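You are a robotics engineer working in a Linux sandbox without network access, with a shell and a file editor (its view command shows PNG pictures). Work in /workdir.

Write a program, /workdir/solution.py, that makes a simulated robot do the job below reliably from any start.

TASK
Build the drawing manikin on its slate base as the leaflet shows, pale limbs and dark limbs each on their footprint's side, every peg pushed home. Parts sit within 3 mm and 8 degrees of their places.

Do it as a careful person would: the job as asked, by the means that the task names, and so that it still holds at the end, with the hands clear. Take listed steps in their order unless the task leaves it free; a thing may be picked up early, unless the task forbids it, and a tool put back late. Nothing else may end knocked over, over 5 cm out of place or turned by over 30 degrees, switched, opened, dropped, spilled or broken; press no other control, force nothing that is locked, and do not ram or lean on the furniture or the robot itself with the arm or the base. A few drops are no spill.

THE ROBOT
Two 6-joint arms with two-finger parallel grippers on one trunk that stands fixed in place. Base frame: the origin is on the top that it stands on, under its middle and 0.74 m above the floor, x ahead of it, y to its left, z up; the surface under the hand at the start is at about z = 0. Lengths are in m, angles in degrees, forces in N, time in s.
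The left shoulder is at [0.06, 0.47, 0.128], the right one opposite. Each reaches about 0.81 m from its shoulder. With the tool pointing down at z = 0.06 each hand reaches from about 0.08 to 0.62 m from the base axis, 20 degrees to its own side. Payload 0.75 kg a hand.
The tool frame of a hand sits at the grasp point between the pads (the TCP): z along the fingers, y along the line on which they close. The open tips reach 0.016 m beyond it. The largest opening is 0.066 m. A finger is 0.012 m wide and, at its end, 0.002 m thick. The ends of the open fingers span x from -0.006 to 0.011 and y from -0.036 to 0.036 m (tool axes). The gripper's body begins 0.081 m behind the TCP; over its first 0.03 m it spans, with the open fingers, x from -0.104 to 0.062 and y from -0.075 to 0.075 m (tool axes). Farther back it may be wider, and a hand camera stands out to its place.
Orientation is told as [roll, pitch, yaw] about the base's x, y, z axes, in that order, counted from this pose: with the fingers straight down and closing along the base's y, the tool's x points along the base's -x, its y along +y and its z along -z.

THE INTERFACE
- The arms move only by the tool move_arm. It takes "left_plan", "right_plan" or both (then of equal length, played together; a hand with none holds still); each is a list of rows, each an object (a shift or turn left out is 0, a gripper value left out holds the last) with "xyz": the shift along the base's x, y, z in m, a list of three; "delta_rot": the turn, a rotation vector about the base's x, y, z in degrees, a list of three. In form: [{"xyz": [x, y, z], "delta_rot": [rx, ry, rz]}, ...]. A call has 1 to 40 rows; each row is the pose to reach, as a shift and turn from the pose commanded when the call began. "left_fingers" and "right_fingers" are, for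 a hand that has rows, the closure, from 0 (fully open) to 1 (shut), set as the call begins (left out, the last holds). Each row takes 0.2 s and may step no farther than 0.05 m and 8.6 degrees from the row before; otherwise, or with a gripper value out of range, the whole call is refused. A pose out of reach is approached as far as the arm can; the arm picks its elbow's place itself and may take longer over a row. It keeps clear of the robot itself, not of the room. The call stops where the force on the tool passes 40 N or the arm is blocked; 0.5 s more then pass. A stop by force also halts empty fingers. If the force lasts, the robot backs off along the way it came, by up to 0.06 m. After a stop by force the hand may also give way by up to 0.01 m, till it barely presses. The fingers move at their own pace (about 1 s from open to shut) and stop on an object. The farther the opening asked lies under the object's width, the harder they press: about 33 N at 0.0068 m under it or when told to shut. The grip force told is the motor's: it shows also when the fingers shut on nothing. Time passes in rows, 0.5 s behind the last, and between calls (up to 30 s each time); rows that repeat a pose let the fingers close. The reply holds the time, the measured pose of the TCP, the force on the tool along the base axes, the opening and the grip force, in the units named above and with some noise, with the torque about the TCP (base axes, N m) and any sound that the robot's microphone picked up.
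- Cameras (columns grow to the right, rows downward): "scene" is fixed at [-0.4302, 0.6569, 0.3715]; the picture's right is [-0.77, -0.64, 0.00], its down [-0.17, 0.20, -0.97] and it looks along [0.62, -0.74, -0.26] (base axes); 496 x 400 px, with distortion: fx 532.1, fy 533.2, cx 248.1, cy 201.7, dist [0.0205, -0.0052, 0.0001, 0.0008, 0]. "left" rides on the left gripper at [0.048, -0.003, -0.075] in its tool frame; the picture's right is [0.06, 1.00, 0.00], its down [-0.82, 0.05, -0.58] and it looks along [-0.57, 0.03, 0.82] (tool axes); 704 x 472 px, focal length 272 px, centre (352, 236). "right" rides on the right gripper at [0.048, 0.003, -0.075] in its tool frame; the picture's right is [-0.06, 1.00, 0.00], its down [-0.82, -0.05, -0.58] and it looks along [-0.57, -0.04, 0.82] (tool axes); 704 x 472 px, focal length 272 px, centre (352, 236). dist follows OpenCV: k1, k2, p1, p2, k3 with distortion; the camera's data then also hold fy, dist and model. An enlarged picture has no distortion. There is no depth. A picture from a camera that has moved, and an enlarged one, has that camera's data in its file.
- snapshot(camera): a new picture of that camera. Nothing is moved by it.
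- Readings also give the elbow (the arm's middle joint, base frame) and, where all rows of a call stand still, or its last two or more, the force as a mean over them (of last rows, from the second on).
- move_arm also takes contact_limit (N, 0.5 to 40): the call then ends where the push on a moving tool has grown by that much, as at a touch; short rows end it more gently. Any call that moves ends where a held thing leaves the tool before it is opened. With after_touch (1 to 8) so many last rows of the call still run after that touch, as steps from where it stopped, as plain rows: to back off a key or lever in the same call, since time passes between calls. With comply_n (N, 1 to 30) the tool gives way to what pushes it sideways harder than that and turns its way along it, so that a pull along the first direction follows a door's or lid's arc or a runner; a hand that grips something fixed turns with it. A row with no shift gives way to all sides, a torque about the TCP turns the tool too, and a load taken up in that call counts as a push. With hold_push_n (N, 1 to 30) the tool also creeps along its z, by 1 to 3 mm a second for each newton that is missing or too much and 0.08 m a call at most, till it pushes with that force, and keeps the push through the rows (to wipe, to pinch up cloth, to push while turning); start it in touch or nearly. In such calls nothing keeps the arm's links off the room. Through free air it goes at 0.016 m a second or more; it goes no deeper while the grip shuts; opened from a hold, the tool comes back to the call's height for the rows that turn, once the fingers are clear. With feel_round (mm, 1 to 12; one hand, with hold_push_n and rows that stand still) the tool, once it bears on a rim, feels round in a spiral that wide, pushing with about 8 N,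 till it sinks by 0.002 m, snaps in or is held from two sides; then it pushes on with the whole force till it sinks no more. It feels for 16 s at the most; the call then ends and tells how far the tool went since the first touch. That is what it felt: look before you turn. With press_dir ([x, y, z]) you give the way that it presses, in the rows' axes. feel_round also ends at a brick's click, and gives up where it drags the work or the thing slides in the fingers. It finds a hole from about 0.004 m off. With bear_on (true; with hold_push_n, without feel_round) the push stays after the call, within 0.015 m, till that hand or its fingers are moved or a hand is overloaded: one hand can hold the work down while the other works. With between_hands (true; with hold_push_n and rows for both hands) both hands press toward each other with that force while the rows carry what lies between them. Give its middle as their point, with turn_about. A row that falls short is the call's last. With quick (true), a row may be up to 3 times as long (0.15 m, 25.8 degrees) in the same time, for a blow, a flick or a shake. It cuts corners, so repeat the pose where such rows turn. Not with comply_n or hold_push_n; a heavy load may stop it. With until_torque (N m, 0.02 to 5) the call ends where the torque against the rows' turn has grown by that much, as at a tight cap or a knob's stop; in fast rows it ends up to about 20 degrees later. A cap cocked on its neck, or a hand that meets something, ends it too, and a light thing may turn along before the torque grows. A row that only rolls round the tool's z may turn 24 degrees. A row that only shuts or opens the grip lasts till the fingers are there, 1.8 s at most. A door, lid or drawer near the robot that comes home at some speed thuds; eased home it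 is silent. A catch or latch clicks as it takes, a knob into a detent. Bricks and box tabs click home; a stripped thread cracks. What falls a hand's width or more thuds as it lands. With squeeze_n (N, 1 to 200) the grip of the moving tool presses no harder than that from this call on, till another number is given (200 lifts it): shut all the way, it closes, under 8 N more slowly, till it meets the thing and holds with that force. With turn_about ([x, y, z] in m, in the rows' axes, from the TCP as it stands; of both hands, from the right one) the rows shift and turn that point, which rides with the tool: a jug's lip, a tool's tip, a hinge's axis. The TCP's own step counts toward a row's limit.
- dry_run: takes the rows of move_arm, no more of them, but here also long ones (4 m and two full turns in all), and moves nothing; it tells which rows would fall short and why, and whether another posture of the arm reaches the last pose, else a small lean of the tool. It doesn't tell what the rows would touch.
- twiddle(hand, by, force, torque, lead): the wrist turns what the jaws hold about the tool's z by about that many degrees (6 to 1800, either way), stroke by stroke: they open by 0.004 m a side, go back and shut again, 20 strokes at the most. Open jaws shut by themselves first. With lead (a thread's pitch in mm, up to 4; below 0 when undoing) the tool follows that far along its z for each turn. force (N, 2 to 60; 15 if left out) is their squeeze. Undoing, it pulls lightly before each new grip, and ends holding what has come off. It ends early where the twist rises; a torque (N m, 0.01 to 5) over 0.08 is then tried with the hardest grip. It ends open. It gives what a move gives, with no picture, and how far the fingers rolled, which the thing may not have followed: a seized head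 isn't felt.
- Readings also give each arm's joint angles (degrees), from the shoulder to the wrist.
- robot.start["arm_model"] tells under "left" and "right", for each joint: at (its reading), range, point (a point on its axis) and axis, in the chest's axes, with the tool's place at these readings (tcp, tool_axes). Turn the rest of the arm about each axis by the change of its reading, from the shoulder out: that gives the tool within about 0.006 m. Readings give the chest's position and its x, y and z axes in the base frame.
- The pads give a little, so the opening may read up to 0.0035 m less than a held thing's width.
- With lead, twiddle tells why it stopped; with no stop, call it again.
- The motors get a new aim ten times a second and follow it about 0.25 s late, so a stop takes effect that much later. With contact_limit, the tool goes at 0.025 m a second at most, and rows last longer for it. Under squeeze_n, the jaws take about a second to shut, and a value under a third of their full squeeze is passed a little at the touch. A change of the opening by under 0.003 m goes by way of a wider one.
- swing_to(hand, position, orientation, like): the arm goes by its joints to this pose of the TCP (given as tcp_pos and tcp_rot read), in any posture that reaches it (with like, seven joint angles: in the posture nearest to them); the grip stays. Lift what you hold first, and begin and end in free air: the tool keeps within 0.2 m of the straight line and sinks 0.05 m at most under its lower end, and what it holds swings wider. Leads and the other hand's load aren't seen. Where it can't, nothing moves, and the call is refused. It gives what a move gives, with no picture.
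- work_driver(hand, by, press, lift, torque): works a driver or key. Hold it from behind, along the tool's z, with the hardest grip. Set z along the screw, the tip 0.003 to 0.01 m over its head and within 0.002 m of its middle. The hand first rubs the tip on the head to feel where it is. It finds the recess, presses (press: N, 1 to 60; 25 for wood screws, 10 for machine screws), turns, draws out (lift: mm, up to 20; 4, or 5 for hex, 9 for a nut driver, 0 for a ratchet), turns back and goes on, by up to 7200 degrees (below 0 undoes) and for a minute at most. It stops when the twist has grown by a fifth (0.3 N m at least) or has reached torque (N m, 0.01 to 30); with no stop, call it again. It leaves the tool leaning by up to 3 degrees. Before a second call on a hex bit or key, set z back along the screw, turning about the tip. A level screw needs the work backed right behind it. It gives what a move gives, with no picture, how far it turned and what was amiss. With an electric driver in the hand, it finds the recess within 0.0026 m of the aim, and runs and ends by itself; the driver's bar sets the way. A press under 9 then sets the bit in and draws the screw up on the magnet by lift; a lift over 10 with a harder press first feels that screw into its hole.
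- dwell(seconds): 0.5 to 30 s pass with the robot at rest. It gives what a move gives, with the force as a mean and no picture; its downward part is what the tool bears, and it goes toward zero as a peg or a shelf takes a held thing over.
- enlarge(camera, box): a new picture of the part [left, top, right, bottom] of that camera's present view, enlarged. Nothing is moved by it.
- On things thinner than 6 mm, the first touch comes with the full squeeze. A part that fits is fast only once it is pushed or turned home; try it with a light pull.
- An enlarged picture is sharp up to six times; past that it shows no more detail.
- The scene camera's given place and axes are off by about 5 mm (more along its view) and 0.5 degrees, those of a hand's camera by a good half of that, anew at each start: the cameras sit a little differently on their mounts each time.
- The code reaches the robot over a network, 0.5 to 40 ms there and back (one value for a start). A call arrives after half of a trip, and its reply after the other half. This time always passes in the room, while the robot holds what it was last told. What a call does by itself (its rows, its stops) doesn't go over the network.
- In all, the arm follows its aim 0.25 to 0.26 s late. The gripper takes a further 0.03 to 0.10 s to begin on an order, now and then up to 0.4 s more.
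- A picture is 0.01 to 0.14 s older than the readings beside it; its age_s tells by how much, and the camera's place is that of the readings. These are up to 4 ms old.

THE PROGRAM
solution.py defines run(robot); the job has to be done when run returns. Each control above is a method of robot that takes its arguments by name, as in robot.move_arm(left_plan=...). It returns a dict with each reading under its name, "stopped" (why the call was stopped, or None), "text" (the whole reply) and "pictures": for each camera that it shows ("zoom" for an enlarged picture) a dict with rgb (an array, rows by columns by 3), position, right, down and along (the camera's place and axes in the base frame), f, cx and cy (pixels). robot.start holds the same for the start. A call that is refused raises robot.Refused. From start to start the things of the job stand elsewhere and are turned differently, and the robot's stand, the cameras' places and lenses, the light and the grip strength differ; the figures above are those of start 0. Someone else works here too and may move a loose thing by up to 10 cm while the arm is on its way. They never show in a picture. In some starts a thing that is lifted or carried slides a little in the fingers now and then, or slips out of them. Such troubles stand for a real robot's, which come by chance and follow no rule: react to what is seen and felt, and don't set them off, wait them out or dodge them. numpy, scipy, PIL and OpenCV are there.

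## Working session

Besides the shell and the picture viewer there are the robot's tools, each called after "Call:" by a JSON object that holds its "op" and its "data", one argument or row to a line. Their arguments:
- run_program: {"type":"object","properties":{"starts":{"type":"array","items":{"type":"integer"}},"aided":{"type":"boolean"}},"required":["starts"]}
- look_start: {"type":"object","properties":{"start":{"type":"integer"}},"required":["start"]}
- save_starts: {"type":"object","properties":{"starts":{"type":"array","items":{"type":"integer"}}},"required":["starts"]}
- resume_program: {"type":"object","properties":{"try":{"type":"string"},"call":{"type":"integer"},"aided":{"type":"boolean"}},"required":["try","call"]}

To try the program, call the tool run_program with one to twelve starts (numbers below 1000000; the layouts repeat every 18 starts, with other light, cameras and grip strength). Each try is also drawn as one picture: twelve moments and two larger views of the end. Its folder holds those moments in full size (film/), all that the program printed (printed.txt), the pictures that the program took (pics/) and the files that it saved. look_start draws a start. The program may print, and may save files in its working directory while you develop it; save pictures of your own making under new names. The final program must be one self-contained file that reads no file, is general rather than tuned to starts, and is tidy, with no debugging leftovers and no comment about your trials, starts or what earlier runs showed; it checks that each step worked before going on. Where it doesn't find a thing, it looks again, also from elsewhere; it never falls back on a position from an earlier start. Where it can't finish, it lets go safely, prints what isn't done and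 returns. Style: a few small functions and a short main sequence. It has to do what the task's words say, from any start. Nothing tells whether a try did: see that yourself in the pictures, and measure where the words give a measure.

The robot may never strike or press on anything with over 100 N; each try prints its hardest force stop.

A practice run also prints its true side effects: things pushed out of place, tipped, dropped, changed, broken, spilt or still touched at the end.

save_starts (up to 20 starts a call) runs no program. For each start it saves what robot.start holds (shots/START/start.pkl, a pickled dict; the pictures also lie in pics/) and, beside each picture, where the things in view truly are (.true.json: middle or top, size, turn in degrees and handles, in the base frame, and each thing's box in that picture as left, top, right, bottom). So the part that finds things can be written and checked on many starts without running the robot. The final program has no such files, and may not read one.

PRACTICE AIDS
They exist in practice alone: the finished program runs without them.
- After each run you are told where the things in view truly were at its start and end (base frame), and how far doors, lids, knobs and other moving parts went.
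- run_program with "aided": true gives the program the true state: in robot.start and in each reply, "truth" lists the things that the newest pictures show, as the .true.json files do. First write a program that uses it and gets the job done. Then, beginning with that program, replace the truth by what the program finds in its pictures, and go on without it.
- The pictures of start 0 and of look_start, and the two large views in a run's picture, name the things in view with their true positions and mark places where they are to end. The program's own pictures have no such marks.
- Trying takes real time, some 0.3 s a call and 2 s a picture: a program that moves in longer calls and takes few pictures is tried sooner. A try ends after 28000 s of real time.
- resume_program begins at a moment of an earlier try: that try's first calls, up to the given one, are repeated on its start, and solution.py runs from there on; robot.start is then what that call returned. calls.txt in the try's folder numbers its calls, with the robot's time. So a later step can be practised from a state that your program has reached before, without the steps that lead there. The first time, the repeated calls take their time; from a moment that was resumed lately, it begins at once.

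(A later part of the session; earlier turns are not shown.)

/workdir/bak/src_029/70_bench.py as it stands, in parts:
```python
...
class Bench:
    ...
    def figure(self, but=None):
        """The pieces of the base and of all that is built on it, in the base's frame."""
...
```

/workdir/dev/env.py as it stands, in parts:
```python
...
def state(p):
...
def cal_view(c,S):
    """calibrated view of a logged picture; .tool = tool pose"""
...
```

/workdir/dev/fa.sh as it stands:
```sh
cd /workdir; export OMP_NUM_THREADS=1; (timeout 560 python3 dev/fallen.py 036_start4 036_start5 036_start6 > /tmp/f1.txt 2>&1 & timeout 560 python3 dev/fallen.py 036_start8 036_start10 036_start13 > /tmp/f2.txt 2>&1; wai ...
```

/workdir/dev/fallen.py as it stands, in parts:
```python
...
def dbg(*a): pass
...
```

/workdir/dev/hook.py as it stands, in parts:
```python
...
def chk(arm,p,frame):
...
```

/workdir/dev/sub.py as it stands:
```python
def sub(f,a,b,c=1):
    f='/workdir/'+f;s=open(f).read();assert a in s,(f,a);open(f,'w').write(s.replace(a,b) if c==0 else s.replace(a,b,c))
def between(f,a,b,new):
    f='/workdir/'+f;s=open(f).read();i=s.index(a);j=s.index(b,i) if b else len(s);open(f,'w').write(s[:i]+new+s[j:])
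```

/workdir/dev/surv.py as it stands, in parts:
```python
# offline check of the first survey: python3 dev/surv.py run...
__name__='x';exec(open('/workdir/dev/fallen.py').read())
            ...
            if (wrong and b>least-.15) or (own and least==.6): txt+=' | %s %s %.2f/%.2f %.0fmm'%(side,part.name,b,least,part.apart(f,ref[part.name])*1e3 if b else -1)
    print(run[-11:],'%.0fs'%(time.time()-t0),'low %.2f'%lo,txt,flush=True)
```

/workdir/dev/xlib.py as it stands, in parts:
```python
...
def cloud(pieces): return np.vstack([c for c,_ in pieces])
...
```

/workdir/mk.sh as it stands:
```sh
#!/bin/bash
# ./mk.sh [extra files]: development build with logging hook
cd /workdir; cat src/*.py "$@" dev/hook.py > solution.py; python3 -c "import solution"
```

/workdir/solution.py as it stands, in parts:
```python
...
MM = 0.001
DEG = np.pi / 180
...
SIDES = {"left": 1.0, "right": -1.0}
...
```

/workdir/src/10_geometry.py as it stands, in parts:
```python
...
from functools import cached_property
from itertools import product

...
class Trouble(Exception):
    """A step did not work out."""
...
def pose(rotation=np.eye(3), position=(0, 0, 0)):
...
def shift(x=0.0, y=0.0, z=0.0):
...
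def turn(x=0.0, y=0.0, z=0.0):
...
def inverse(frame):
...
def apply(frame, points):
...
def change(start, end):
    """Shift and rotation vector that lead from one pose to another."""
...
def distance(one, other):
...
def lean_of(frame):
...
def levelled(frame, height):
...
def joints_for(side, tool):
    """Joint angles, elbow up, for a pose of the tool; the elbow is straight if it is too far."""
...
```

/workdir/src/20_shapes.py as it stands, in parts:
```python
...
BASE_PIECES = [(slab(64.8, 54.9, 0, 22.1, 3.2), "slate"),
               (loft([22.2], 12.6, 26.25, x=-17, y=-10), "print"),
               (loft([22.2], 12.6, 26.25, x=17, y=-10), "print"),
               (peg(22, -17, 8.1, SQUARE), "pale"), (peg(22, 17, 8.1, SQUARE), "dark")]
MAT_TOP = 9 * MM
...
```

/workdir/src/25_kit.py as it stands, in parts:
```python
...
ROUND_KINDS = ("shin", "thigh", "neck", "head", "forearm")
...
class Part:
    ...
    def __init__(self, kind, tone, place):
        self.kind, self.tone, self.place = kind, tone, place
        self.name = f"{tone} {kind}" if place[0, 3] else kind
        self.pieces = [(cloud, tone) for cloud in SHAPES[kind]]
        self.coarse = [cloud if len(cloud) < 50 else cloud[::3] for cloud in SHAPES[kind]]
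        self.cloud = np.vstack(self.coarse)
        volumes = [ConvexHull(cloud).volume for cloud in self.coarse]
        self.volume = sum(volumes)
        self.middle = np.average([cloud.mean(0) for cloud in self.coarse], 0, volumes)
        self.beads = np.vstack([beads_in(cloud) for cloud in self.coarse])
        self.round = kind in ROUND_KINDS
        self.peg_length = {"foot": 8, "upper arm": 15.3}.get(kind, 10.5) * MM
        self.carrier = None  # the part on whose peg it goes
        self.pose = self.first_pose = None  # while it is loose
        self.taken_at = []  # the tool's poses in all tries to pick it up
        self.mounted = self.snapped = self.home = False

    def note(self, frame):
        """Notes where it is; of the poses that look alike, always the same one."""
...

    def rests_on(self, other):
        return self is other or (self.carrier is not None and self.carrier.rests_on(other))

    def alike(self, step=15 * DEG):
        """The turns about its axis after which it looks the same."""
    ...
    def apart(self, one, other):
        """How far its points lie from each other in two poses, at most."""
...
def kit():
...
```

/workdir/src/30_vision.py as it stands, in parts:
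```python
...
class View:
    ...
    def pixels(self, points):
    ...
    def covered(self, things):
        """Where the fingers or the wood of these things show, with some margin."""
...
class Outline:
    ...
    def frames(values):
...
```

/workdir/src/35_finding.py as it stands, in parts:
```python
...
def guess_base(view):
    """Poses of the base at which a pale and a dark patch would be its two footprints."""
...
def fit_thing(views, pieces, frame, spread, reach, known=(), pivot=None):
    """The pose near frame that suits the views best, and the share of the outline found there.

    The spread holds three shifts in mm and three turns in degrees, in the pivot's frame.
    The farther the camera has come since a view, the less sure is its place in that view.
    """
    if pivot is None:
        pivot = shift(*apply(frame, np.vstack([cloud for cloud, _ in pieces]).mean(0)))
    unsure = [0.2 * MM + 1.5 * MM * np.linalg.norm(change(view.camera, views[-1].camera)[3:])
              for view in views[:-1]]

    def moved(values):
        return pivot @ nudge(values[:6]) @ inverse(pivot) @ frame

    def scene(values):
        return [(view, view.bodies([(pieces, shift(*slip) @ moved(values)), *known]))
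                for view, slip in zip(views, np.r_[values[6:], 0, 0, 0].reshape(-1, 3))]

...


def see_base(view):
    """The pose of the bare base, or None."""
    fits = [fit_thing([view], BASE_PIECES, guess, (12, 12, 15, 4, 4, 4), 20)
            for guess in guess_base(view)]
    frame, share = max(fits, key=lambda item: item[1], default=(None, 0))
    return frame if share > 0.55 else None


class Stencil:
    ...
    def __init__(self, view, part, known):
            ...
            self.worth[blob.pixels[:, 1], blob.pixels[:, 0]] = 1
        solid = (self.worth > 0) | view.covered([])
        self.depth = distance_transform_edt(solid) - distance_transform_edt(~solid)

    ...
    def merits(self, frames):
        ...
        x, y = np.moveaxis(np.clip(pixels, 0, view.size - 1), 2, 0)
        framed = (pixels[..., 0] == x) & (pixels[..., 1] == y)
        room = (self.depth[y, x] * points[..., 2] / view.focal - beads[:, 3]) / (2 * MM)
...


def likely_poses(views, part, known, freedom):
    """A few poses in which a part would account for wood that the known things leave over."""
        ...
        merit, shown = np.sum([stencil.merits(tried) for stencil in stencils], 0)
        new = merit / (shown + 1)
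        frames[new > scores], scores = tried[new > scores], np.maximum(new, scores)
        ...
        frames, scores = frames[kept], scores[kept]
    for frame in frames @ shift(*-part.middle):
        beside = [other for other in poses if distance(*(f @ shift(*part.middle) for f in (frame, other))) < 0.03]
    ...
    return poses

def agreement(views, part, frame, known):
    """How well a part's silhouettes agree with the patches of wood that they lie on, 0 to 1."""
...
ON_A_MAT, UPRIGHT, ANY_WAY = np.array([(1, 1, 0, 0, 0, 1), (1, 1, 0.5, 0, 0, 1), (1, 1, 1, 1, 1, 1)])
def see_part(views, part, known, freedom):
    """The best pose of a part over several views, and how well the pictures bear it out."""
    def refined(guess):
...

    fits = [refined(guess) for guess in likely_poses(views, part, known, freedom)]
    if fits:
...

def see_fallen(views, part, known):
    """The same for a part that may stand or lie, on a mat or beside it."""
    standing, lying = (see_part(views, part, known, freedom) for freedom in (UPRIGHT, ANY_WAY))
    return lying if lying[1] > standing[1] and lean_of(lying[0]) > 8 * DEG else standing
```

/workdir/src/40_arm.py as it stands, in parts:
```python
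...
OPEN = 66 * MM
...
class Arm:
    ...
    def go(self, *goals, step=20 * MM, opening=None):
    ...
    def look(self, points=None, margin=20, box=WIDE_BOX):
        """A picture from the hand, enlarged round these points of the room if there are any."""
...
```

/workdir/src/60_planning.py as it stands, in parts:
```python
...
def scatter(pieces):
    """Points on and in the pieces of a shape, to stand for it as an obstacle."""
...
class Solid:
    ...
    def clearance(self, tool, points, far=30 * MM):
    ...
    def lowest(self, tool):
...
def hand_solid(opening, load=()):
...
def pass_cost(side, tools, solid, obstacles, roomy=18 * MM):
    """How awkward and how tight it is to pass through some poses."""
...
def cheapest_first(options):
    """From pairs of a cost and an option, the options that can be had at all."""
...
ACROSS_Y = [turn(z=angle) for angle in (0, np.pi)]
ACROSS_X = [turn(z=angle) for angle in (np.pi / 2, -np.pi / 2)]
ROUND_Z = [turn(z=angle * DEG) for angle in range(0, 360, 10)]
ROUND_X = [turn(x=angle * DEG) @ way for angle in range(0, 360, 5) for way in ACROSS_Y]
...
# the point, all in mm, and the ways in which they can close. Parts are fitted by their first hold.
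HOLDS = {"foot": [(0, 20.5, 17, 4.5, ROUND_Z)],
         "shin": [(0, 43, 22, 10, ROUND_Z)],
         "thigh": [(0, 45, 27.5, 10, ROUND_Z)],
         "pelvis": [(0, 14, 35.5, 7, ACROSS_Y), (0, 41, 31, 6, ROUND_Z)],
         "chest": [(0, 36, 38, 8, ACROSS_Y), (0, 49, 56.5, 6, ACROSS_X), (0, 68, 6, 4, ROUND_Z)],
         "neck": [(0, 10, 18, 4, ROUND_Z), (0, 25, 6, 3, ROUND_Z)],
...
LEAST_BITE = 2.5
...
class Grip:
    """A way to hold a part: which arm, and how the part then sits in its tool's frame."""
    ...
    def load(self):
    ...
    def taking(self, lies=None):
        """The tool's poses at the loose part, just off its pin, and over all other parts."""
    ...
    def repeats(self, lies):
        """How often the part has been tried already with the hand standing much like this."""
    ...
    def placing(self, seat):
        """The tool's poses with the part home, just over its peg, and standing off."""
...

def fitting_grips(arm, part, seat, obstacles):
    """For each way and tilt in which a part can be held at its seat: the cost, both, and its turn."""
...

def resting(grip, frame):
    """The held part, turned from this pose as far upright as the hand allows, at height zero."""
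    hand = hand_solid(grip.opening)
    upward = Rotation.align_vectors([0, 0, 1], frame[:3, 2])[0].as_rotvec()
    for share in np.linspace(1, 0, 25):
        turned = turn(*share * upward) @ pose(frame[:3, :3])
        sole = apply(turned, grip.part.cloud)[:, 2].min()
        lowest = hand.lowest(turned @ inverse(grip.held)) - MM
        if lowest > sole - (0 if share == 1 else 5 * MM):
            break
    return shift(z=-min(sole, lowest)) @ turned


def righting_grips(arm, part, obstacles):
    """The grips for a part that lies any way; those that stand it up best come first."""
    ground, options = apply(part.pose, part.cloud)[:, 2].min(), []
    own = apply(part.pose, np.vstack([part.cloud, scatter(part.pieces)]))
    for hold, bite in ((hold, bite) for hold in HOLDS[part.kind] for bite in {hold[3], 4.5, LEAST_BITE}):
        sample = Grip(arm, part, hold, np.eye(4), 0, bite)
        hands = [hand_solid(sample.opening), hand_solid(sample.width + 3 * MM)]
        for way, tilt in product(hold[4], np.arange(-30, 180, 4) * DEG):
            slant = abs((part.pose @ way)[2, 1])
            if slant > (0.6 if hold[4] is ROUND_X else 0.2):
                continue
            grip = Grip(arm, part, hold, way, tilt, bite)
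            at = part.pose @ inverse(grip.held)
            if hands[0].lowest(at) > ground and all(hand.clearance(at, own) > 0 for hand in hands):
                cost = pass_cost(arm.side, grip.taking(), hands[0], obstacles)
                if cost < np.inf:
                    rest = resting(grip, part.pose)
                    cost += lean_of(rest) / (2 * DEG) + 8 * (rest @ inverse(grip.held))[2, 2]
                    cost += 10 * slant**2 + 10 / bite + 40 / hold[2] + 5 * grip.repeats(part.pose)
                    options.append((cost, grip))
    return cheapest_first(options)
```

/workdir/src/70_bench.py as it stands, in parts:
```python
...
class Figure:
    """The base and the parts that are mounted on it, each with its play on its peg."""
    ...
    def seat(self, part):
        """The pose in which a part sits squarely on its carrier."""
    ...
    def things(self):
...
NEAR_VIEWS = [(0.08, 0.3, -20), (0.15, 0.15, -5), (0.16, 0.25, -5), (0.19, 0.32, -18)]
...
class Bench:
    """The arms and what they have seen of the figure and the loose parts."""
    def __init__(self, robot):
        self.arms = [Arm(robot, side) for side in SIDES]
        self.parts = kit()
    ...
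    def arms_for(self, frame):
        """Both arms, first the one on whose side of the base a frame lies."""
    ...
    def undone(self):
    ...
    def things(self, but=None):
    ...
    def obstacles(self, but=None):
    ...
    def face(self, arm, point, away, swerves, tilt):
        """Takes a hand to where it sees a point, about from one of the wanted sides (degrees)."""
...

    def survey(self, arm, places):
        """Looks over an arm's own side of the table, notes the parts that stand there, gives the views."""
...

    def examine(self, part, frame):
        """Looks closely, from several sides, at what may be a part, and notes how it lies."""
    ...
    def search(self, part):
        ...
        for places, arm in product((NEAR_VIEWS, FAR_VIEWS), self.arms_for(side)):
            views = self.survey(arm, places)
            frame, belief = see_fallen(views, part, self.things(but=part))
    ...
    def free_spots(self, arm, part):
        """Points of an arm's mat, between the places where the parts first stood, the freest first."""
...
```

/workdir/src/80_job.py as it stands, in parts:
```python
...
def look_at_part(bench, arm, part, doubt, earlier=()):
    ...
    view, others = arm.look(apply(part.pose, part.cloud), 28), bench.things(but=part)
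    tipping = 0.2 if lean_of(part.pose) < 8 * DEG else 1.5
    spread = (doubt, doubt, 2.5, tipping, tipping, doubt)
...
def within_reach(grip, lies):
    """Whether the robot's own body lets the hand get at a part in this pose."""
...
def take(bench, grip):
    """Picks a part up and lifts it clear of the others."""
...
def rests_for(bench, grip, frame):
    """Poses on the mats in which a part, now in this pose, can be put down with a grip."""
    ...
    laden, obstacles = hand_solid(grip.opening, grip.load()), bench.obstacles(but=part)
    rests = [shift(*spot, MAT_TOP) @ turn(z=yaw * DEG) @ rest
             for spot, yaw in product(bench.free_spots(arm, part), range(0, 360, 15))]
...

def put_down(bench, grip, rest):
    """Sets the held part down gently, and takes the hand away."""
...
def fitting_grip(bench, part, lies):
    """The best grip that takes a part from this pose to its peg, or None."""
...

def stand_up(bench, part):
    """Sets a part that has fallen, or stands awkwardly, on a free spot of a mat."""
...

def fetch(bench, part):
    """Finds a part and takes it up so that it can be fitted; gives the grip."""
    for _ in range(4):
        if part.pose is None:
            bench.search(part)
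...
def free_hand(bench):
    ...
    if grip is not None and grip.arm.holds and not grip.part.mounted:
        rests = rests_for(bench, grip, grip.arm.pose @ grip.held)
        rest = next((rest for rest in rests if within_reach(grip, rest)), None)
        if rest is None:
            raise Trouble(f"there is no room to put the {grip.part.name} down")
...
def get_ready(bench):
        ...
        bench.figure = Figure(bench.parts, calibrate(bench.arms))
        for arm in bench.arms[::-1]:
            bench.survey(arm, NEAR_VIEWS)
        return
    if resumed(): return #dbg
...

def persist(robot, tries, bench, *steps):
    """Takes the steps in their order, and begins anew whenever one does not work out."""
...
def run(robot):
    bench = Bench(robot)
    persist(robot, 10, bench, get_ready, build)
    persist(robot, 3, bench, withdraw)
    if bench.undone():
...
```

```bash
cd /workdir && bash dev/fa.sh
```

```text
82
6_start4 dark hand [72, 74, 76] belief 0.73 lean 56 true 0 [-153.   -22.7  -17.3] 2s BAD
6_start5 pale hand [80, 82, 84] belief 0.70 lean 78 true 98 [-2.8 -1.2 -0.5] 3s BAD
6_start5 pale forearm [144, 146, 148] belief 0.68 lean 92 true 92 [-3.9  1.1 -0.3] 3s 
6_start5 dark hand [166, 168, 170] belief 0.83 lean 0 true 0 [-8.  -0.3 -0.8] 2s BAD
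6_start5 dark foot [316, 318, 320] belief 0.71 lean 98 true 99 [-6.5  0.8 -0.2] 3s 
6_start6 head [95, 97, 99] belief 0.93 lean 0 true 0 [-33.2  11.1   0.5] 2s BAD
_start10 dark hand [411, 413, 415] belief 0.67 lean 78 true 97 [-3.6 -1.  -3.9] 3s BAD
_start13 dark thigh [250, 252, 254] belief 0.76 lean 85 true 85 [ 6.6 -2.2  0.8] 4s 
_start13 pale upper arm [293, 295, 297] belief 0.88 lean 177 true 0 [ 0.8 -1.5 -8. ] 4s BAD
```

```bash
cd /workdir && python3 - <<'E'
exec(open('dev/sub.py').read())
sub('src/35_finding.py','''        solid = (self.worth > 0) | view.covered([])
''','''        self.fingers = view.covered([])
        solid = (self.worth > 0) | self.fingers
''')
sub('src/35_finding.py','framed = (pixels[..., 0] == x) & (pixels[..., 1] == y)','framed = (pixels[..., 0] == x) & (pixels[..., 1] == y) & ~self.fingers[y, x]')
sub('src/35_finding.py','new = merit / (shown + 1)','new = merit / (shown + 1) - (shown < 0.95)')
between('src/35_finding.py','    for frame in frames @ shift','def agreement','''    for frame in frames[scores > 0.2]:
        beside = [other for other in poses if distance(frame, other @ shift(*part.middle)) < 0.03]
        frame = frame @ shift(*-part.middle)
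        if len(beside) < 4 and all(part.apart(frame, other) > 8 * MM for other in beside):
            poses.append(frame)
    return poses[:8]


''')
sub('src/35_finding.py','''    unsure = [0.2 * MM + 1.5 * MM * np.linalg.norm(change(view.camera, views[-1].camera)[3:])
              for view in views[:-1]]
''','''    angles = [np.linalg.norm(change(view.camera, views[-1].camera)[3:]) for view in views[:-1]]
    unsure = (0.2 + 1.5 * np.minimum(angles, 1)) * MM
''')
between('src/35_finding.py','    fits = [refined','def see_fallen','''    fits = [(None, 0)] + [refined(guess) for guess in likely_poses(views, part, known, freedom)]
    for tip in 18 * DEG * np.array([(1, 0), (-1, 0), (0, 1), (0, -1)]) if freedom[3] else ():
        frame, belief = surest(fits)
        if 0.4 < belief < 0.88:
            middle = shift(*apply(frame, part.middle))
            fits.append(refined(middle @ turn(*tip) @ inverse(middle) @ frame))
    return surest(fits)


''')
sub('src/35_finding.py','def see_base(view):','''def surest(findings):
    """From pairs of a finding and the belief in it, the one that is borne out best."""
    return max(findings, key=lambda pair: pair[1], default=(None, 0))


def see_base(view):''')
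sub('src/35_finding.py','''    fits = [fit_thing([view], BASE_PIECES, guess, (12, 12, 15, 4, 4, 4), 20)
            for guess in guess_base(view)]
    frame, share = max(fits, key=lambda item: item[1], default=(None, 0))
''','''    frame, share = surest(fit_thing([view], BASE_PIECES, guess, (12, 12, 15, 4, 4, 4), 20)
                          for guess in guess_base(view))
''')
sub('src/35_finding.py','fits = [(None, 0)] + [','fits = [')
sub('src/35_finding.py','lying[1] > standing[1] and','lying[1] > standing[1] + 0.04 and')
between('src/70_bench.py','    def survey','    def examine','''    def survey(self, arms, places):
        """Looks over the arms' own sides of the table and notes the parts that stand there."""
        views = {arm: [arm.look() for x, y, tilt in places
                       if self.face(arm, np.array([x, y * SIDES[arm.side], 0.02]), 0.3, [0], tilt)]
                 for arm in arms}
        for part in self.parts:
            if places is NEAR_VIEWS and part.pose is not None and self.arms_for(part.pose)[0] in arms:
                part.pose = None
        largest_first = sorted(self.parts, key=lambda part: -part.volume)
        for least, part in product((0.75, 0.6), largest_first):
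            if part.pose is None and not part.mounted:
                frame, belief = surest(see_part(views[arm], part, self.things(), ON_A_MAT) for arm in arms)
                if belief > least:
                    dbg('seen',part.name,belief,chk(None,part,frame))
                    part.note(frame)
        return views

''')
sub('src/70_bench.py','views = self.survey(arm, places)','views = self.survey([arm], places)[arm]')
sub('src/80_job.py','''        for arm in bench.arms[::-1]:
            bench.survey(arm, NEAR_VIEWS)
''','''        bench.survey(bench.arms[::-1], NEAR_VIEWS)
''')
between('dev/surv.py',"    for side in","    print(run","""    V=[[cal_view(pics[c],S) for c in calls if pics[c]['cam']==side] for side in SIDES]
    for least,part in product((.75,.6),sorted(parts,key=lambda p:-p.volume)):
        if part.pose is not None: continue
        known=[(BASE_PIECES,S['base'])]+[(p.pieces,p.pose) for p in parts if p.pose is not None]
        F=[see_part(views,part,known,ON_A_MAT) for views in V];f,b=surest(F)
        if b>least: part.note(f);lo=min(lo,b)
        for f,b in F:
            if b>.55 and (part.apart(f,ref[part.name])>.003 or least==.6): txt+=' | %s %.2f/%.2f %.0fmm'%(part.name,b,least,part.apart(f,ref[part.name])*1e3)
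    txt+=''.join(' MISSING '+p.name for p in parts if p.pose is None)
""")
E
bash dev/fa.sh
```

```text
82
6_start4 dark hand [72, 74, 76] belief 0.71 lean 0 true 0 [ 2.5 -0.5 -1.1] 3s 
6_start4 dark shin [299, 301, 303] belief 0.79 lean 0 true 0 [ 3.4 -1.7 -1.1] 4s 
6_start5 pale forearm [144, 146, 148] belief 0.68 lean 92 true 92 [-3.8  1.  -0.4] 4s 
6_start5 dark foot [316, 318, 320] belief 0.71 lean 98 true 99 [-6.6  0.8 -0.3] 5s 
6_start6 head [95, 97, 99] belief 0.93 lean 0 true 0 [-33.1  11.1   0.5] 2s BAD
_start13 dark thigh [250, 252, 254] belief 0.79 lean 85 true 85 [ 6.2 -1.8  0. ] 3s 
```

```bash
cd /workdir && export OMP_NUM_THREADS=1; (timeout 560 python3 dev/surv.py runs/036_* runs/032_* > /tmp/f1.txt 2>&1 & timeout 560 python3 dev/surv.py runs/034_* runs/033_start7 runs/033_start12 > /tmp/f2.txt 2>&1; wait); cat /tmp/f1.txt /tmp/f2.txt
```

```text
036_start10 43s low 0.78 
036_start13 43s low 0.79 
/036_start4 41s low 0.73  | dark hand 0.73/0.60 0mm
/036_start5 44s low 0.80 
/036_start6 43s low 0.79  | pale thigh 0.55/0.75 545mm
/036_start8 38s low 0.79 
/032_start2 42s low 0.78 
/032_start7 40s low 0.79  | chest 0.92/0.75 4mm
/034_start0 45s low 0.77 
/034_start1 44s low 0.77 
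034_start11 45s low 0.78  | pale thigh 0.61/0.75 494mm
034_start15 43s low 0.78 
/034_start3 44s low 0.81 
/034_start9 48s low 0.83 
/033_start7 42s low 0.79 
033_start12 43s low 0.81 
```

```bash
cd /workdir && python3 - <<'E'
exec(open('dev/sub.py').read())
between('src/60_planning.py','def fitting_grips','def resting','''def fitting_grips(arm, part, hold, seat, obstacles):
    """For each way and tilt in which a part can be held at its seat: the cost, both, and its turn."""
    beside_seat = obstacles[np.linalg.norm(obstacles - seat[:3, 3], axis=1) > 35 * MM]
    liked = (10 if part.kind == "foot" else 28) * DEG
    hand = hand_solid(Grip(arm, part, hold, np.eye(4), 0, hold[3]).opening)
    for way, tilt in product(hold[4][:1 if part.round else None], np.arange(0, 75, 5) * DEG):
        grips = [Grip(arm, part, hold, way, tilt, hold[3], twist) for twist in part.alike()]
        costs = [pass_cost(arm.side, grip.placing(seat), hand, beside_seat) for grip in grips]
        if min(costs) < np.inf and hand.lowest(grips[0].placing(seat)[0]) > 20 * MM:
            cost = 2 * min(costs) + ((tilt - liked) / (15 * DEG)) ** 2
            yield cost, way, tilt, grips[np.argmin(costs)].seating


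def grips_for(arm, part, hold, lies, seat, obstacles):
    """The grips with which an arm can both take a part and fit it, each with its cost."""
    ground = apply(lies, part.cloud)[:, 2].min()
    for cost, way, tilt, seating in fitting_grips(arm, part, hold, seat, obstacles):
        for bite in (hold[3], LEAST_BITE):
            grips = [Grip(arm, part, hold, twist @ way, tilt, bite, seating @ twist.T)
                     for twist in part.alike()]
            hand, laden = (hand_solid(grips[0].opening, load) for load in ((), grips[0].load()))
            for grip in grips:
                at = lies @ inverse(grip.held)
                if abs(at[2, 1]) < 0.2 and hand.lowest(at) > ground + MM:
                    about_face = not part.round and grip.seating[0, 0] < 0
                    yield (cost + pass_cost(arm.side, grip.taking(lies), laden, obstacles) + 50 * at[2, 1] ** 2
                           + 5 * about_face + 8 * (bite < hold[3]) + 5 * grip.repeats(lies), grip)


''')
E
cat > dev/feas.py <<'E'
__name__='x';exec(open('/workdir/dev/fallen.py').read())
class A:
    def __init__(s,side): s.side=side
def bench_for(S,name,frame):
    b=Bench.__new__(Bench);b.arms=[A(s) for s in SIDES];b.parts=kit();b.figure=Figure(b.parts,S['base']);before=True
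    for p,d in zip(b.parts,S['parts']):
        p.first_pose=d['pose']
        if p.name==name: before=False;part=p;p.pose=frame
        elif before: p.mounted=True
        else: p.pose=d['pose']
    return b,part
if len(sys.argv)>1:
  for run in sys.argv[1:]:
    S=state(run);S=S[min(S)]
    for name,(calls,frame,known) in pickle.load(open('/tmp/fallen_%s.pkl'%run,'rb')).items():
        if lean_of(frame)<.2: continue
        b,part=bench_for(S,name,frame);ob=b.obstacles(but=part);txt='';t0=time.time()
        for hold in HOLDS[part.kind]:
            for arm in b.arms_for(frame):
                o=sorted([x for x in grips_for(arm,part,hold,frame,b.figure.seat(part),ob) if x[0]<np.inf],key=lambda x:x[0])
                txt+=' -' if not o else ' %.0f(%.0f/%.0f)'%(o[0][0],180-lean_of(o[0][1].held)/DEG,180-lean_of(o[0][1].taking()[0])/DEG)
            txt+=' |'
        for arm in b.arms_for(frame):
            g=righting_grips(arm,part,ob);txt+=' R -' if not g else ' R %.0f(%.0f)'%(lean_of(resting(g[0],frame))/DEG,180-lean_of(g[0].held)/DEG)
        print(run[-7:],name,np.round(frame[:2,3]*1000),'axis %.0f'%(np.arctan2(frame[1,2],frame[0,2])/DEG),txt,'%.0fs'%(time.time()-t0),flush=True)
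E
export OMP_NUM_THREADS=1; (timeout 560 python3 dev/feas.py 036_start4 036_start5 036_start6 > /tmp/f1.txt 2>&1 & timeout 560 python3 dev/feas.py 036_start8 036_start10 036_start13 > /tmp/f2.txt 2>&1; wait); cat /tmp/f1.txt /tmp/f2.txt | sort -k3,3
```

```text
_start4 chest [ 285. -233.] axis 86  - - | - - | - - | R 0(74) R - 5s
_start5 chest [ 276. -227.] axis 134  - - | - - | - 10(40/43) | R 0(58) R - 5s
_start4 dark foot [121. -65.] axis 167  - - | R 39(98) R 39(98) 4s
_start5 dark foot [  88. -135.] axis -36  - - | R 33(94) R - 3s
_start8 pale foot [ 76. 174.] axis 108  - - | R 4(66) R - 4s
_start4 dark forearm [ 182. -132.] axis -132  19(60/33) - | 18(70/23) - | R 0(62) R - 4s
_start4 pale forearm [138. 179.] axis -168  13(55/37) - | 8(65/28) - | R 0(54) R - 4s
_start5 dark forearm [ 164. -116.] axis -168  14(55/38) - | 7(60/33) - | R 0(54) R - 3s
_start5 pale forearm [115. 211.] axis 176  12(50/42) - | 5(50/42) - | R 0(50) R - 4s
_start6 dark forearm [ 64. 127.] axis -129  - - | - - | R 38(98) R - 4s
_start6 pale forearm [163. 201.] axis -178  16(55/37) - | 8(55/37) - | R 0(54) R - 5s
_start8 dark forearm [ 171. -160.] axis 166  20(65/27) - | 15(70/22) - | R 4(70) R - 4s
_start8 pale forearm [159. 171.] axis -174  14(50/42) - | 7(55/37) - | R 0(54) R - 4s
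start10 pale forearm [149. 141.] axis 93  18(60/33) - | 18(60/33) - | R 0(62) R - 3s
start13 dark forearm [ 132. -177.] axis -178  15(55/38) - | 7(55/38) - | R 0(50) R - 4s
start13 pale forearm [192. 178.] axis -177  - - | - - | R 0(50) R - 4s
_start5 pale hand [ 63. 271.] axis 105  - - | - - | R - R - 0s
start10 dark hand [  78. -369.] axis 152  - - | - - | R - R - 0s
_start4 pale shin [184. 227.] axis -137  - - | R - R - 2s
_start8 dark shin [ 175. -191.] axis -121  - - | R - R - 2s
_start8 pale shin [172. 244.] axis 120  46(70/17) - | R 4(74) R - 2s
start10 pale shin [185. 226.] axis 111  26(65/21) - | R 0(62) R - 2s
start13 dark shin [ 147. -245.] axis -111  - - | R 4(78) R - 2s
_start4 dark thigh [ 213. -129.] axis -96  - - | R 0(66) R - 3s
_start4 pale thigh [214. 211.] axis 102  23(55/30) - | R 0(58) R - 2s
_start5 dark thigh [312. -42.] axis -50  - - | R 43(114) R - 3s
_start5 pale thigh [208. 232.] axis 94  - - | R 0(62) R - 3s
_start6 dark thigh [ 228. -172.] axis -87  19(60/25) - | R 0(70) R - 2s
_start6 pale thigh [235. 238.] axis 98  13(55/30) - | R 0(62) R - 2s
_start8 dark thigh [ 269. -156.] axis -112  31(70/15) - | R 0(70) R - 3s
_start8 pale thigh [234. 223.] axis 87  - - | R 0(74) R - 3s
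start10 dark thigh [ 304. -234.] axis -71  - - | R 32(106) R - 3s
start13 dark thigh [ 240. -254.] axis -152  - - | R - R - 3s
start13 pale thigh [281. 223.] axis 147  16(60/24) - | R 0(66) R - 3s
```

```bash
cd /workdir && cp bak/src_036/60_planning.py src/60_planning.py && cat > /tmp/t.py <<'E'
import sys;sys.argv=sys.argv[:1]
exec(open('/workdir/dev/feas.py').read())
for run,name in (('036_start5','pale hand'),('036_start10','dark hand'),('036_start4','pale shin'),('036_start8','dark shin')):
    S=state(run);S=S[min(S)];frame=pickle.load(open('/tmp/fallen_%s.pkl'%run,'rb'))[name][1]
    b,part=bench_for(S,name,frame);ob=b.obstacles(but=part);arm=b.arms_for(frame)[0];print(name,frame[2,:3])
    ground=apply(part.pose, part.cloud)[:, 2].min();own = apply(part.pose, np.vstack([part.cloud, scatter(part.pieces)]))
    hold=HOLDS[part.kind][-1]
    for way in sorted(hold[4],key=lambda w:abs((frame@w)[2,1]))[:2]:
      for tilt in (50,60,70,90,110):
        g=Grip(arm,part,hold,way,tilt*DEG,2.5);at=frame@inverse(g.held);h=hand_solid(g.opening)
        if at[2,2]<0: print(tilt,'low %.1f own %.1f %.1f clear %.1f'%((h.lowest(at)-ground)*1e3,h.clearance(at,own)*1e3,hand_solid(g.width+.003).clearance(at,own)*1e3,h.clearance(at,ob)*1e3),joints_for(arm.side,at)/DEG)
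E
python3 /tmp/t.py
```

```text
pale hand [-0.12 -0.98 -0.13]
50 low -23.1 own 1.0 1.0 clear -26.5 [-158.23  -36.78  183.91   73.17   49.14   35.31]
60 low -2.0 own 0.9 1.0 clear -35.6 [-117.39  -50.02  179.04   50.     26.34   94.94]
70 low -1.6 own 1.0 1.0 clear -28.9 [-97.72 -44.96 172.88  11.25  24.41 147.01]
90 low -0.4 own 0.8 0.7 clear -16.1 [-85.16 -28.52 159.94  -8.12  40.11 175.71]
110 low -1.9 own 0.0 -0.8 clear 10.7 [ -81.78  -11.72  147.24   -9.41   56.44 -179.54]
dark hand [ 0.22 -0.97 -0.12]
50 low -28.4 own 1.0 1.0 clear 0.1 [136.51   6.33 146.89 -22.35  72.53   3.85]
60 low -3.5 own 0.9 1.0 clear 0.2 [135.69  -3.52 151.57 -22.7   67.16   1.51]
70 low -2.5 own 1.0 1.0 clear -7.7 [133.79 -14.01 156.27 -22.67  62.09  -2.12]
90 low -1.4 own 0.8 0.7 clear -21.1 [122.74 -37.19 165.13 -18.22  52.95 -19.34]
110 low -3.1 own 0.0 -0.8 clear -21.9 [ 78.21 -55.87 171.48  12.57  49.62 -84.17]
pale shin [-0.99  0.13  0.11]
50 low 6.3 own 4.5 1.7 clear -3.3 [-88.69  15.99 116.93  24.06  73.85  37.28]
60 low 6.8 own 4.5 1.6 clear -3.1 [-84.48  10.69 120.53  18.74  66.65  43.37]
70 low 7.4 own 4.5 1.5 clear -2.1 [-79.4    6.1  124.05  11.78  59.88  51.6 ]
90 low 6.9 own 4.5 1.6 clear -1.7 [-66.8    0.24 130.38  -8.98  50.1   76.37]
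110 low 5.5 own 4.5 1.5 clear -5.9 [-52.52   0.62 135.05 -35.43  50.3  108.84]
dark shin [ 0.99 -0.06  0.1 ]
50 low 6.1 own 4.4 1.5 clear -1.4 [ 81.8  -18.6  161.17 -68.68  16.3  -94.7 ]
60 low 6.6 own 4.5 1.5 clear -0.7 [  78.02  -16.83  154.14  -28.15   22.84 -137.6 ]
70 low 7.2 own 4.6 1.6 clear 0.7 [  75.08  -12.75  146.91  -12.72   33.5  -154.55]
90 low 6.7 own 4.6 1.6 clear 1.7 [  70.97   -1.21  132.41   -2.47   55.03 -166.42]
110 low 5.3 own 4.5 1.5 clear -2.3 [  68.37   12.26  118.45    1.13   75.1  -170.5 ]
```

```bash
cd /workdir && python3 - <<'E'
exec(open('dev/sub.py').read())
between('src/60_planning.py','HOLDS = {','LEAST_BITE','''HOLDS = {"foot": [(0, 20.5, 17, 4.5, ROUND_Z), (0, 32, 6, 3, ROUND_Z)],
         "shin": [(0, 43, 22, 10, ROUND_Z), (0, 26, 20, 4, ROUND_Z), (0, 67.5, 18.5, 4, ROUND_Z)],
         "thigh": [(0, 45, 27.5, 10, ROUND_Z), (0, 27, 26, 4, ROUND_Z), (0, 70.5, 22, 4, ROUND_Z)],
         "pelvis": [(0, 14, 35.5, 7, ACROSS_Y), (0, 41, 31, 6, ROUND_Z)],
         "chest": [(0, 36, 38, 8, ACROSS_Y), (0, 49, 56.5, 6, ACROSS_X), (0, 68, 6, 4, ROUND_Z)],
         "neck": [(0, 10, 18, 4, ROUND_Z), (0, 25, 6, 3, ROUND_Z)],
         "head": [(0, 28, 32, 8, ROUND_Z)],
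         "upper arm": [(0, 9.5, 24, 4.5, ACROSS_Y), (25, 9, 18, 3, ROUND_X), (54, 23, 6, 3, ACROSS_X)],
         "forearm": [(0, 16, 17.5, 8, ROUND_Z), (0, 30, 15.5, 4, ROUND_Z), (0, 51, 15, 4, ROUND_Z)],
         "hand": [(0, 16, 13, 5, ACROSS_Y), (2.4, 20, 26.5, 3, ACROSS_X)]}
''')
between('src/60_planning.py','def resting',None,'''def resting(grip, frame):
    """The held part at height zero: as upright as the hand allows, if that is of use, else as it lay."""
    hand, part = hand_solid(grip.opening), grip.part
    upward = Rotation.align_vectors([0, 0, 1], frame[:3, 2])[0].as_rotvec()
    for share in np.linspace(1, 0, 25):
        turned = turn(*share * upward) @ pose(frame[:3, :3])
        sole = apply(turned, part.cloud)[:, 2].min()
        lowest = hand.lowest(turned @ inverse(grip.held)) - MM
        if sole - lowest < 8 * MM * part.steady and (part.stands(turned) or part.kind == "upper arm"):
            break
    return shift(z=-min(sole, lowest)) @ turned


def righting_grips(arm, part, lies, obstacles):
    """The grips for a part that lies any way; those that stand it up best come first."""
    ground, options = apply(lies, part.cloud)[:, 2].min(), []
    own = apply(lies, np.vstack([part.cloud, scatter(part.pieces)]))
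    for hold, bite in ((hold, bite) for hold in HOLDS[part.kind] for bite in {hold[3], 4, LEAST_BITE}):
        sample = Grip(arm, part, hold, np.eye(4), 0, bite)
        hands = [hand_solid(sample.opening), hand_solid(sample.width + 3 * MM)]
        for way, tilt in product(hold[4], np.arange(-30, 180, 4) * DEG):
            slant = abs((lies @ way)[2, 1])
            if slant > (0.65 if hold[4] is ROUND_X else 0.25):
                continue
            grip = Grip(arm, part, hold, way, tilt, bite)
            at = lies @ inverse(grip.held)
            if hands[0].lowest(at) > ground and all(hand.clearance(at, own) > 0 for hand in hands):
                cost = pass_cost(arm.side, grip.taking(lies), hands[0], obstacles, 16 * MM)
                if cost < np.inf:
                    rest = resting(grip, lies)
                    cost += lean_of(rest) / (2 * DEG) + apply(rest, part.cloud)[:, 2].min() / MM
                    cost += 8 * (rest @ inverse(grip.held))[2, 2] + 10 * slant**2 + 10 / bite + 40 / hold[2]
                    options.append((cost + 5 * grip.repeats(lies), grip))
    return cheapest_first(options)


''')
sub('src/25_kit.py','''        self.round = kind in ROUND_KINDS
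''','''        sole = self.cloud[self.cloud[:, 2] < 0.1 * MM]
        self.steady = 0.6 * np.arctan2(np.ptp(sole, axis=0)[:2].min() / 2, self.middle[2])
        self.round = kind in ROUND_KINDS
''')
sub('src/25_kit.py','''    def rests_on''','''    def stands(self, frame):
        """Whether it comes to stand upright if it is let go in this pose."""
        return lean_of(frame) < self.steady

    def rests_on''')
between('src/80_job.py','def stand_up','def fetch','''def leads_on(bench, part, rest):
    """Whether a part that is put down like this can next be fitted, or at least be stood up."""
    if part.stands(rest):
        return fitting_grip(bench, part, levelled(rest, MAT_TOP)) is not None
    if lean_of(rest) < lean_of(part.pose) - 30 * DEG:
        return True
    grips = righting_grips(bench.arms_for(rest)[0], part, rest, bench.obstacles(but=part))
    return any(part.stands(resting(grip, rest)) for grip in grips[:1])


def stand_up(bench, part):
    """Moves a part that has fallen, or stands awkwardly, to a better pose on a free spot of a mat."""
    for arm in bench.arms_for(part.pose):
        grips = righting_grips(arm, part, part.pose, bench.obstacles(but=part))
        for grip in islice((grip for grip in grips[:60] if within_reach(grip, part.pose)), 0, 12, 4):
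            for rest in rests_for(bench, grip, part.pose):
                if leads_on(bench, part, rest):
                    take(bench, grip)
                    put_down(bench, grip, rest)
                    bench.examine(part, rest)
                    return
    part.pose = None
    raise Trouble(f"no grip reaches the {part.name}")


''')
between('src/80_job.py','    rests = [shift(*spot','def put_down','''    spots, options = bench.free_spots(arm, part), []
    for yaw in np.arange(0, 360, 15) * DEG:
        rests = [shift(*spot, MAT_TOP) @ turn(z=yaw) @ rest for spot in spots]
        costs = [pass_cost(arm.side, grip.taking(lies), laden, obstacles, 22 * MM) for lies in rests]
        options += [(costs[i], rests[i]) for i in np.argsort(costs)[:2]]
    return (rest for rest in cheapest_first(options) if within_reach(grip, rest))


''')
sub('src/80_job.py','''        rests = rests_for(bench, grip, grip.arm.pose @ grip.held)
        rest = next((rest for rest in rests if within_reach(grip, rest)), None)
''','''        rest = next(rests_for(bench, grip, grip.arm.pose @ grip.held), None)
''')
sub('src/10_geometry.py','import product','import islice, product')
sub('src/80_job.py','tipping = 0.2 if lean_of(part.pose) < 8 * DEG else 1.5','tipping = 0.2 if lean_of(part.pose) < 8 * DEG else 2')
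between('dev/feas.py','        for hold in HOLDS','        print(run','''        for arm in b.arms_for(frame):
            g=righting_grips(arm,part,frame,ob);txt+=' R -' if not g else ' R %.0f(%.0f w%.0f)'%(lean_of(resting(g[0],frame))/DEG,180-lean_of(g[0].held)/DEG,g[0].width*1e3)
            if g:
                for i,r in enumerate(rests_for(b,g[0],frame)):
                    if leads_on(b,part,r): txt+=' rest#%d %s'%(i,np.round(r[:3,3]*1e3));break
                else: txt+=' norest'
                break
''')
sub('dev/feas.py','class A:','def within_reach(g,l): return True\nclass A:')
E
export OMP_NUM_THREADS=1; (timeout 560 python3 dev/feas.py 036_start4 036_start5 036_start6 > /tmp/f1.txt 2>&1 & timeout 560 python3 dev/feas.py 036_start8 036_start10 036_start13 > /tmp/f2.txt 2>&1; wait); cat /tmp/f1.txt /tmp/f2.txt | sort -k3,3
```

```text
_start4 chest [ 285. -233.] axis 86  R 0(74 w56) rest#0 [ 157. -279.    9.] 2s
_start5 chest [ 276. -227.] axis 134  R 0(58 w56) rest#0 [ 200. -254.    9.] 3s
_start4 dark foot [121. -65.] axis 167  R 93(102 w17) rest#0 [  85. -160.   18.] 5s
_start5 dark foot [  88. -135.] axis -36  R 25(86 w17) rest#0 [  76. -126.   16.] 6s
_start8 pale foot [ 76. 174.] axis 108  R 4(66 w17) rest#0 [ 62. 157.  13.] 7s
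_start4 dark forearm [ 182. -132.] axis -132  R 0(62 w16) rest#0 [ 157. -279.    9.] 6s
_start4 pale forearm [138. 179.] axis -168  R 0(54 w18) rest#0 [ 49. 191.   9.] 5s
_start5 dark forearm [ 164. -116.] axis -168  R 0(54 w18) rest#0 [ 133. -239.    9.] 6s
_start5 pale forearm [115. 211.] axis 176  R 0(50 w18) rest#0 [ 37. 192.   9.] 7s
_start6 dark forearm [ 64. 127.] axis -129  R 92(102 w18) rest#0 [ 65. 210.  19.] 7s
_start6 pale forearm [163. 201.] axis -178  R 0(50 w15) rest#0 [140. 241.   9.] 5s
_start8 dark forearm [ 171. -160.] axis 166  R 0(78 w15) rest#0 [  79. -132.    9.] 5s
_start8 pale forearm [159. 171.] axis -174  R 0(54 w18) rest#0 [208. 312.   9.] 5s
start10 pale forearm [149. 141.] axis 93  R 0(70 w15) rest#0 [125. 259.   9.] 4s
start13 dark forearm [ 132. -177.] axis -178  R 0(50 w18) rest#0 [  36. -190.    9.] 7s
start13 pale forearm [192. 178.] axis -177  R 0(50 w18) rest#0 [147. 229.   9.] 5s
_start5 pale hand [ 63. 271.] axis 105  R - R - 0s
start10 dark hand [  78. -369.] axis 152  R - R - 0s
_start4 pale shin [184. 227.] axis -137  R 0(50 w18) rest#0 [ 86. 188.   9.] 9s
_start8 dark shin [ 175. -191.] axis -121  R 0(62 w20) rest#0 [  79. -132.    9.] 7s
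_start8 pale shin [172. 244.] axis 120  R 4(66 w20) rest#0 [ 60. 161.   9.] 8s
start10 pale shin [185. 226.] axis 111  R 0(66 w22) rest#0 [ 66. 154.   9.] 6s
start13 dark shin [ 147. -245.] axis -111  R 4(66 w20) rest#0 [  34. -190.    9.] 7s
_start4 dark thigh [ 213. -129.] axis -96  R 0(66 w28) rest#0 [  87. -148.    9.] 7s
_start4 pale thigh [214. 211.] axis 102  R 0(62 w26) rest#0 [ 86. 188.   9.] 9s
_start5 dark thigh [312. -42.] axis -50  R 86(114 w28) rest#0 [ 118. -113.   20.] 8s
_start5 pale thigh [208. 232.] axis 94  R 0(62 w28) rest#0 [ 73. 193.   9.] 8s
_start6 dark thigh [ 228. -172.] axis -87  R 0(70 w28) rest#0 [  52. -151.    9.] 8s
_start6 pale thigh [235. 238.] axis 98  R 0(58 w28) rest#0 [103. 190.   9.] 7s
_start8 dark thigh [ 269. -156.] axis -112  R 0(74 w28) rest#0 [  79. -132.   10.] 5s
_start8 pale thigh [234. 223.] axis 87  R 0(62 w26) rest#0 [ 63. 161.   9.] 6s
start10 dark thigh [ 304. -234.] axis -71  R 85(98 w26) rest#0 [  55. -247.   19.] 8s
start13 dark thigh [ 240. -254.] axis -152  R 85(102 w26) rest#0 [  24. -230.   19.] 9s
start13 pale thigh [281. 223.] axis 147  R 0(62 w26) rest#0 [ 89. 182.   9.] 6s
```

```bash
cd /workdir && python3 - <<'E'
exec(open('dev/sub.py').read())
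between('src/80_job.py','def persist','def run','''def persist(robot, bench, *steps):
    """Takes the steps in their order and begins anew after a trouble, a few times for each part."""
    troubles = []
    while troubles.count(len(bench.undone())) < 6:
        try:
            for step in steps:
                step(bench)
            return
        except (Trouble, robot.Refused) as trouble:
            print(trouble)
            dbg('TROUBLE',trouble)
            troubles.append(len(bench.undone()))


''')
sub('src/80_job.py','persist(robot, 10, bench','persist(robot, bench')
sub('src/80_job.py','persist(robot, 3, bench','persist(robot, bench')
sub('src/80_job.py','    for _ in range(4):\n        if part.pose is None','    for _ in range(5):\n        if part.pose is None')
E
cat > dev/x7.py <<'E'
_take=take;_rnd=[None];_dropped=set()
def take(bench,grip):
    if _rnd[0] is None: _rnd[0]=np.random.default_rng(int(abs(bench.arms[0].offset[0])*1e7))
    _take(bench,grip);arm=grip.arm;first=grip.part.name not in _dropped;_dropped.add(grip.part.name)
    if first and _rnd[0].random()<0.4:
        arm.go(shift(*_rnd[0].normal(size=2)*.008,_rnd[0].uniform(-.02,0.02))@arm.goal)
        arm.grip(OPEN);arm.robot.dwell(seconds=2);arm.grip(0);arm.adrift=True
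        raise Trouble('injected drop')
E
./mk.sh dev/x7.py; grep -h -o "'stopped': [^,]*" runs/0[23]*/dbg.txt | sort | uniq -c; grep -l "slipped\|left the" runs/0[23]*/dbg.txt
```

```text
      1 'stopped': 'stopped in row 1 (right hand): the held thing left the tool; the commanded pose is now the measured one'
      1 'stopped': 'stopped in row 10 (right hand): the held thing left the tool; the commanded pose is now the measured one'
      1 'stopped': 'stopped in row 2 (left hand): the held thing left the tool; the commanded pose is now the measured one'
runs/029_start11/dbg.txt
runs/029_start9/dbg.txt
runs/034_start1/dbg.txt
```

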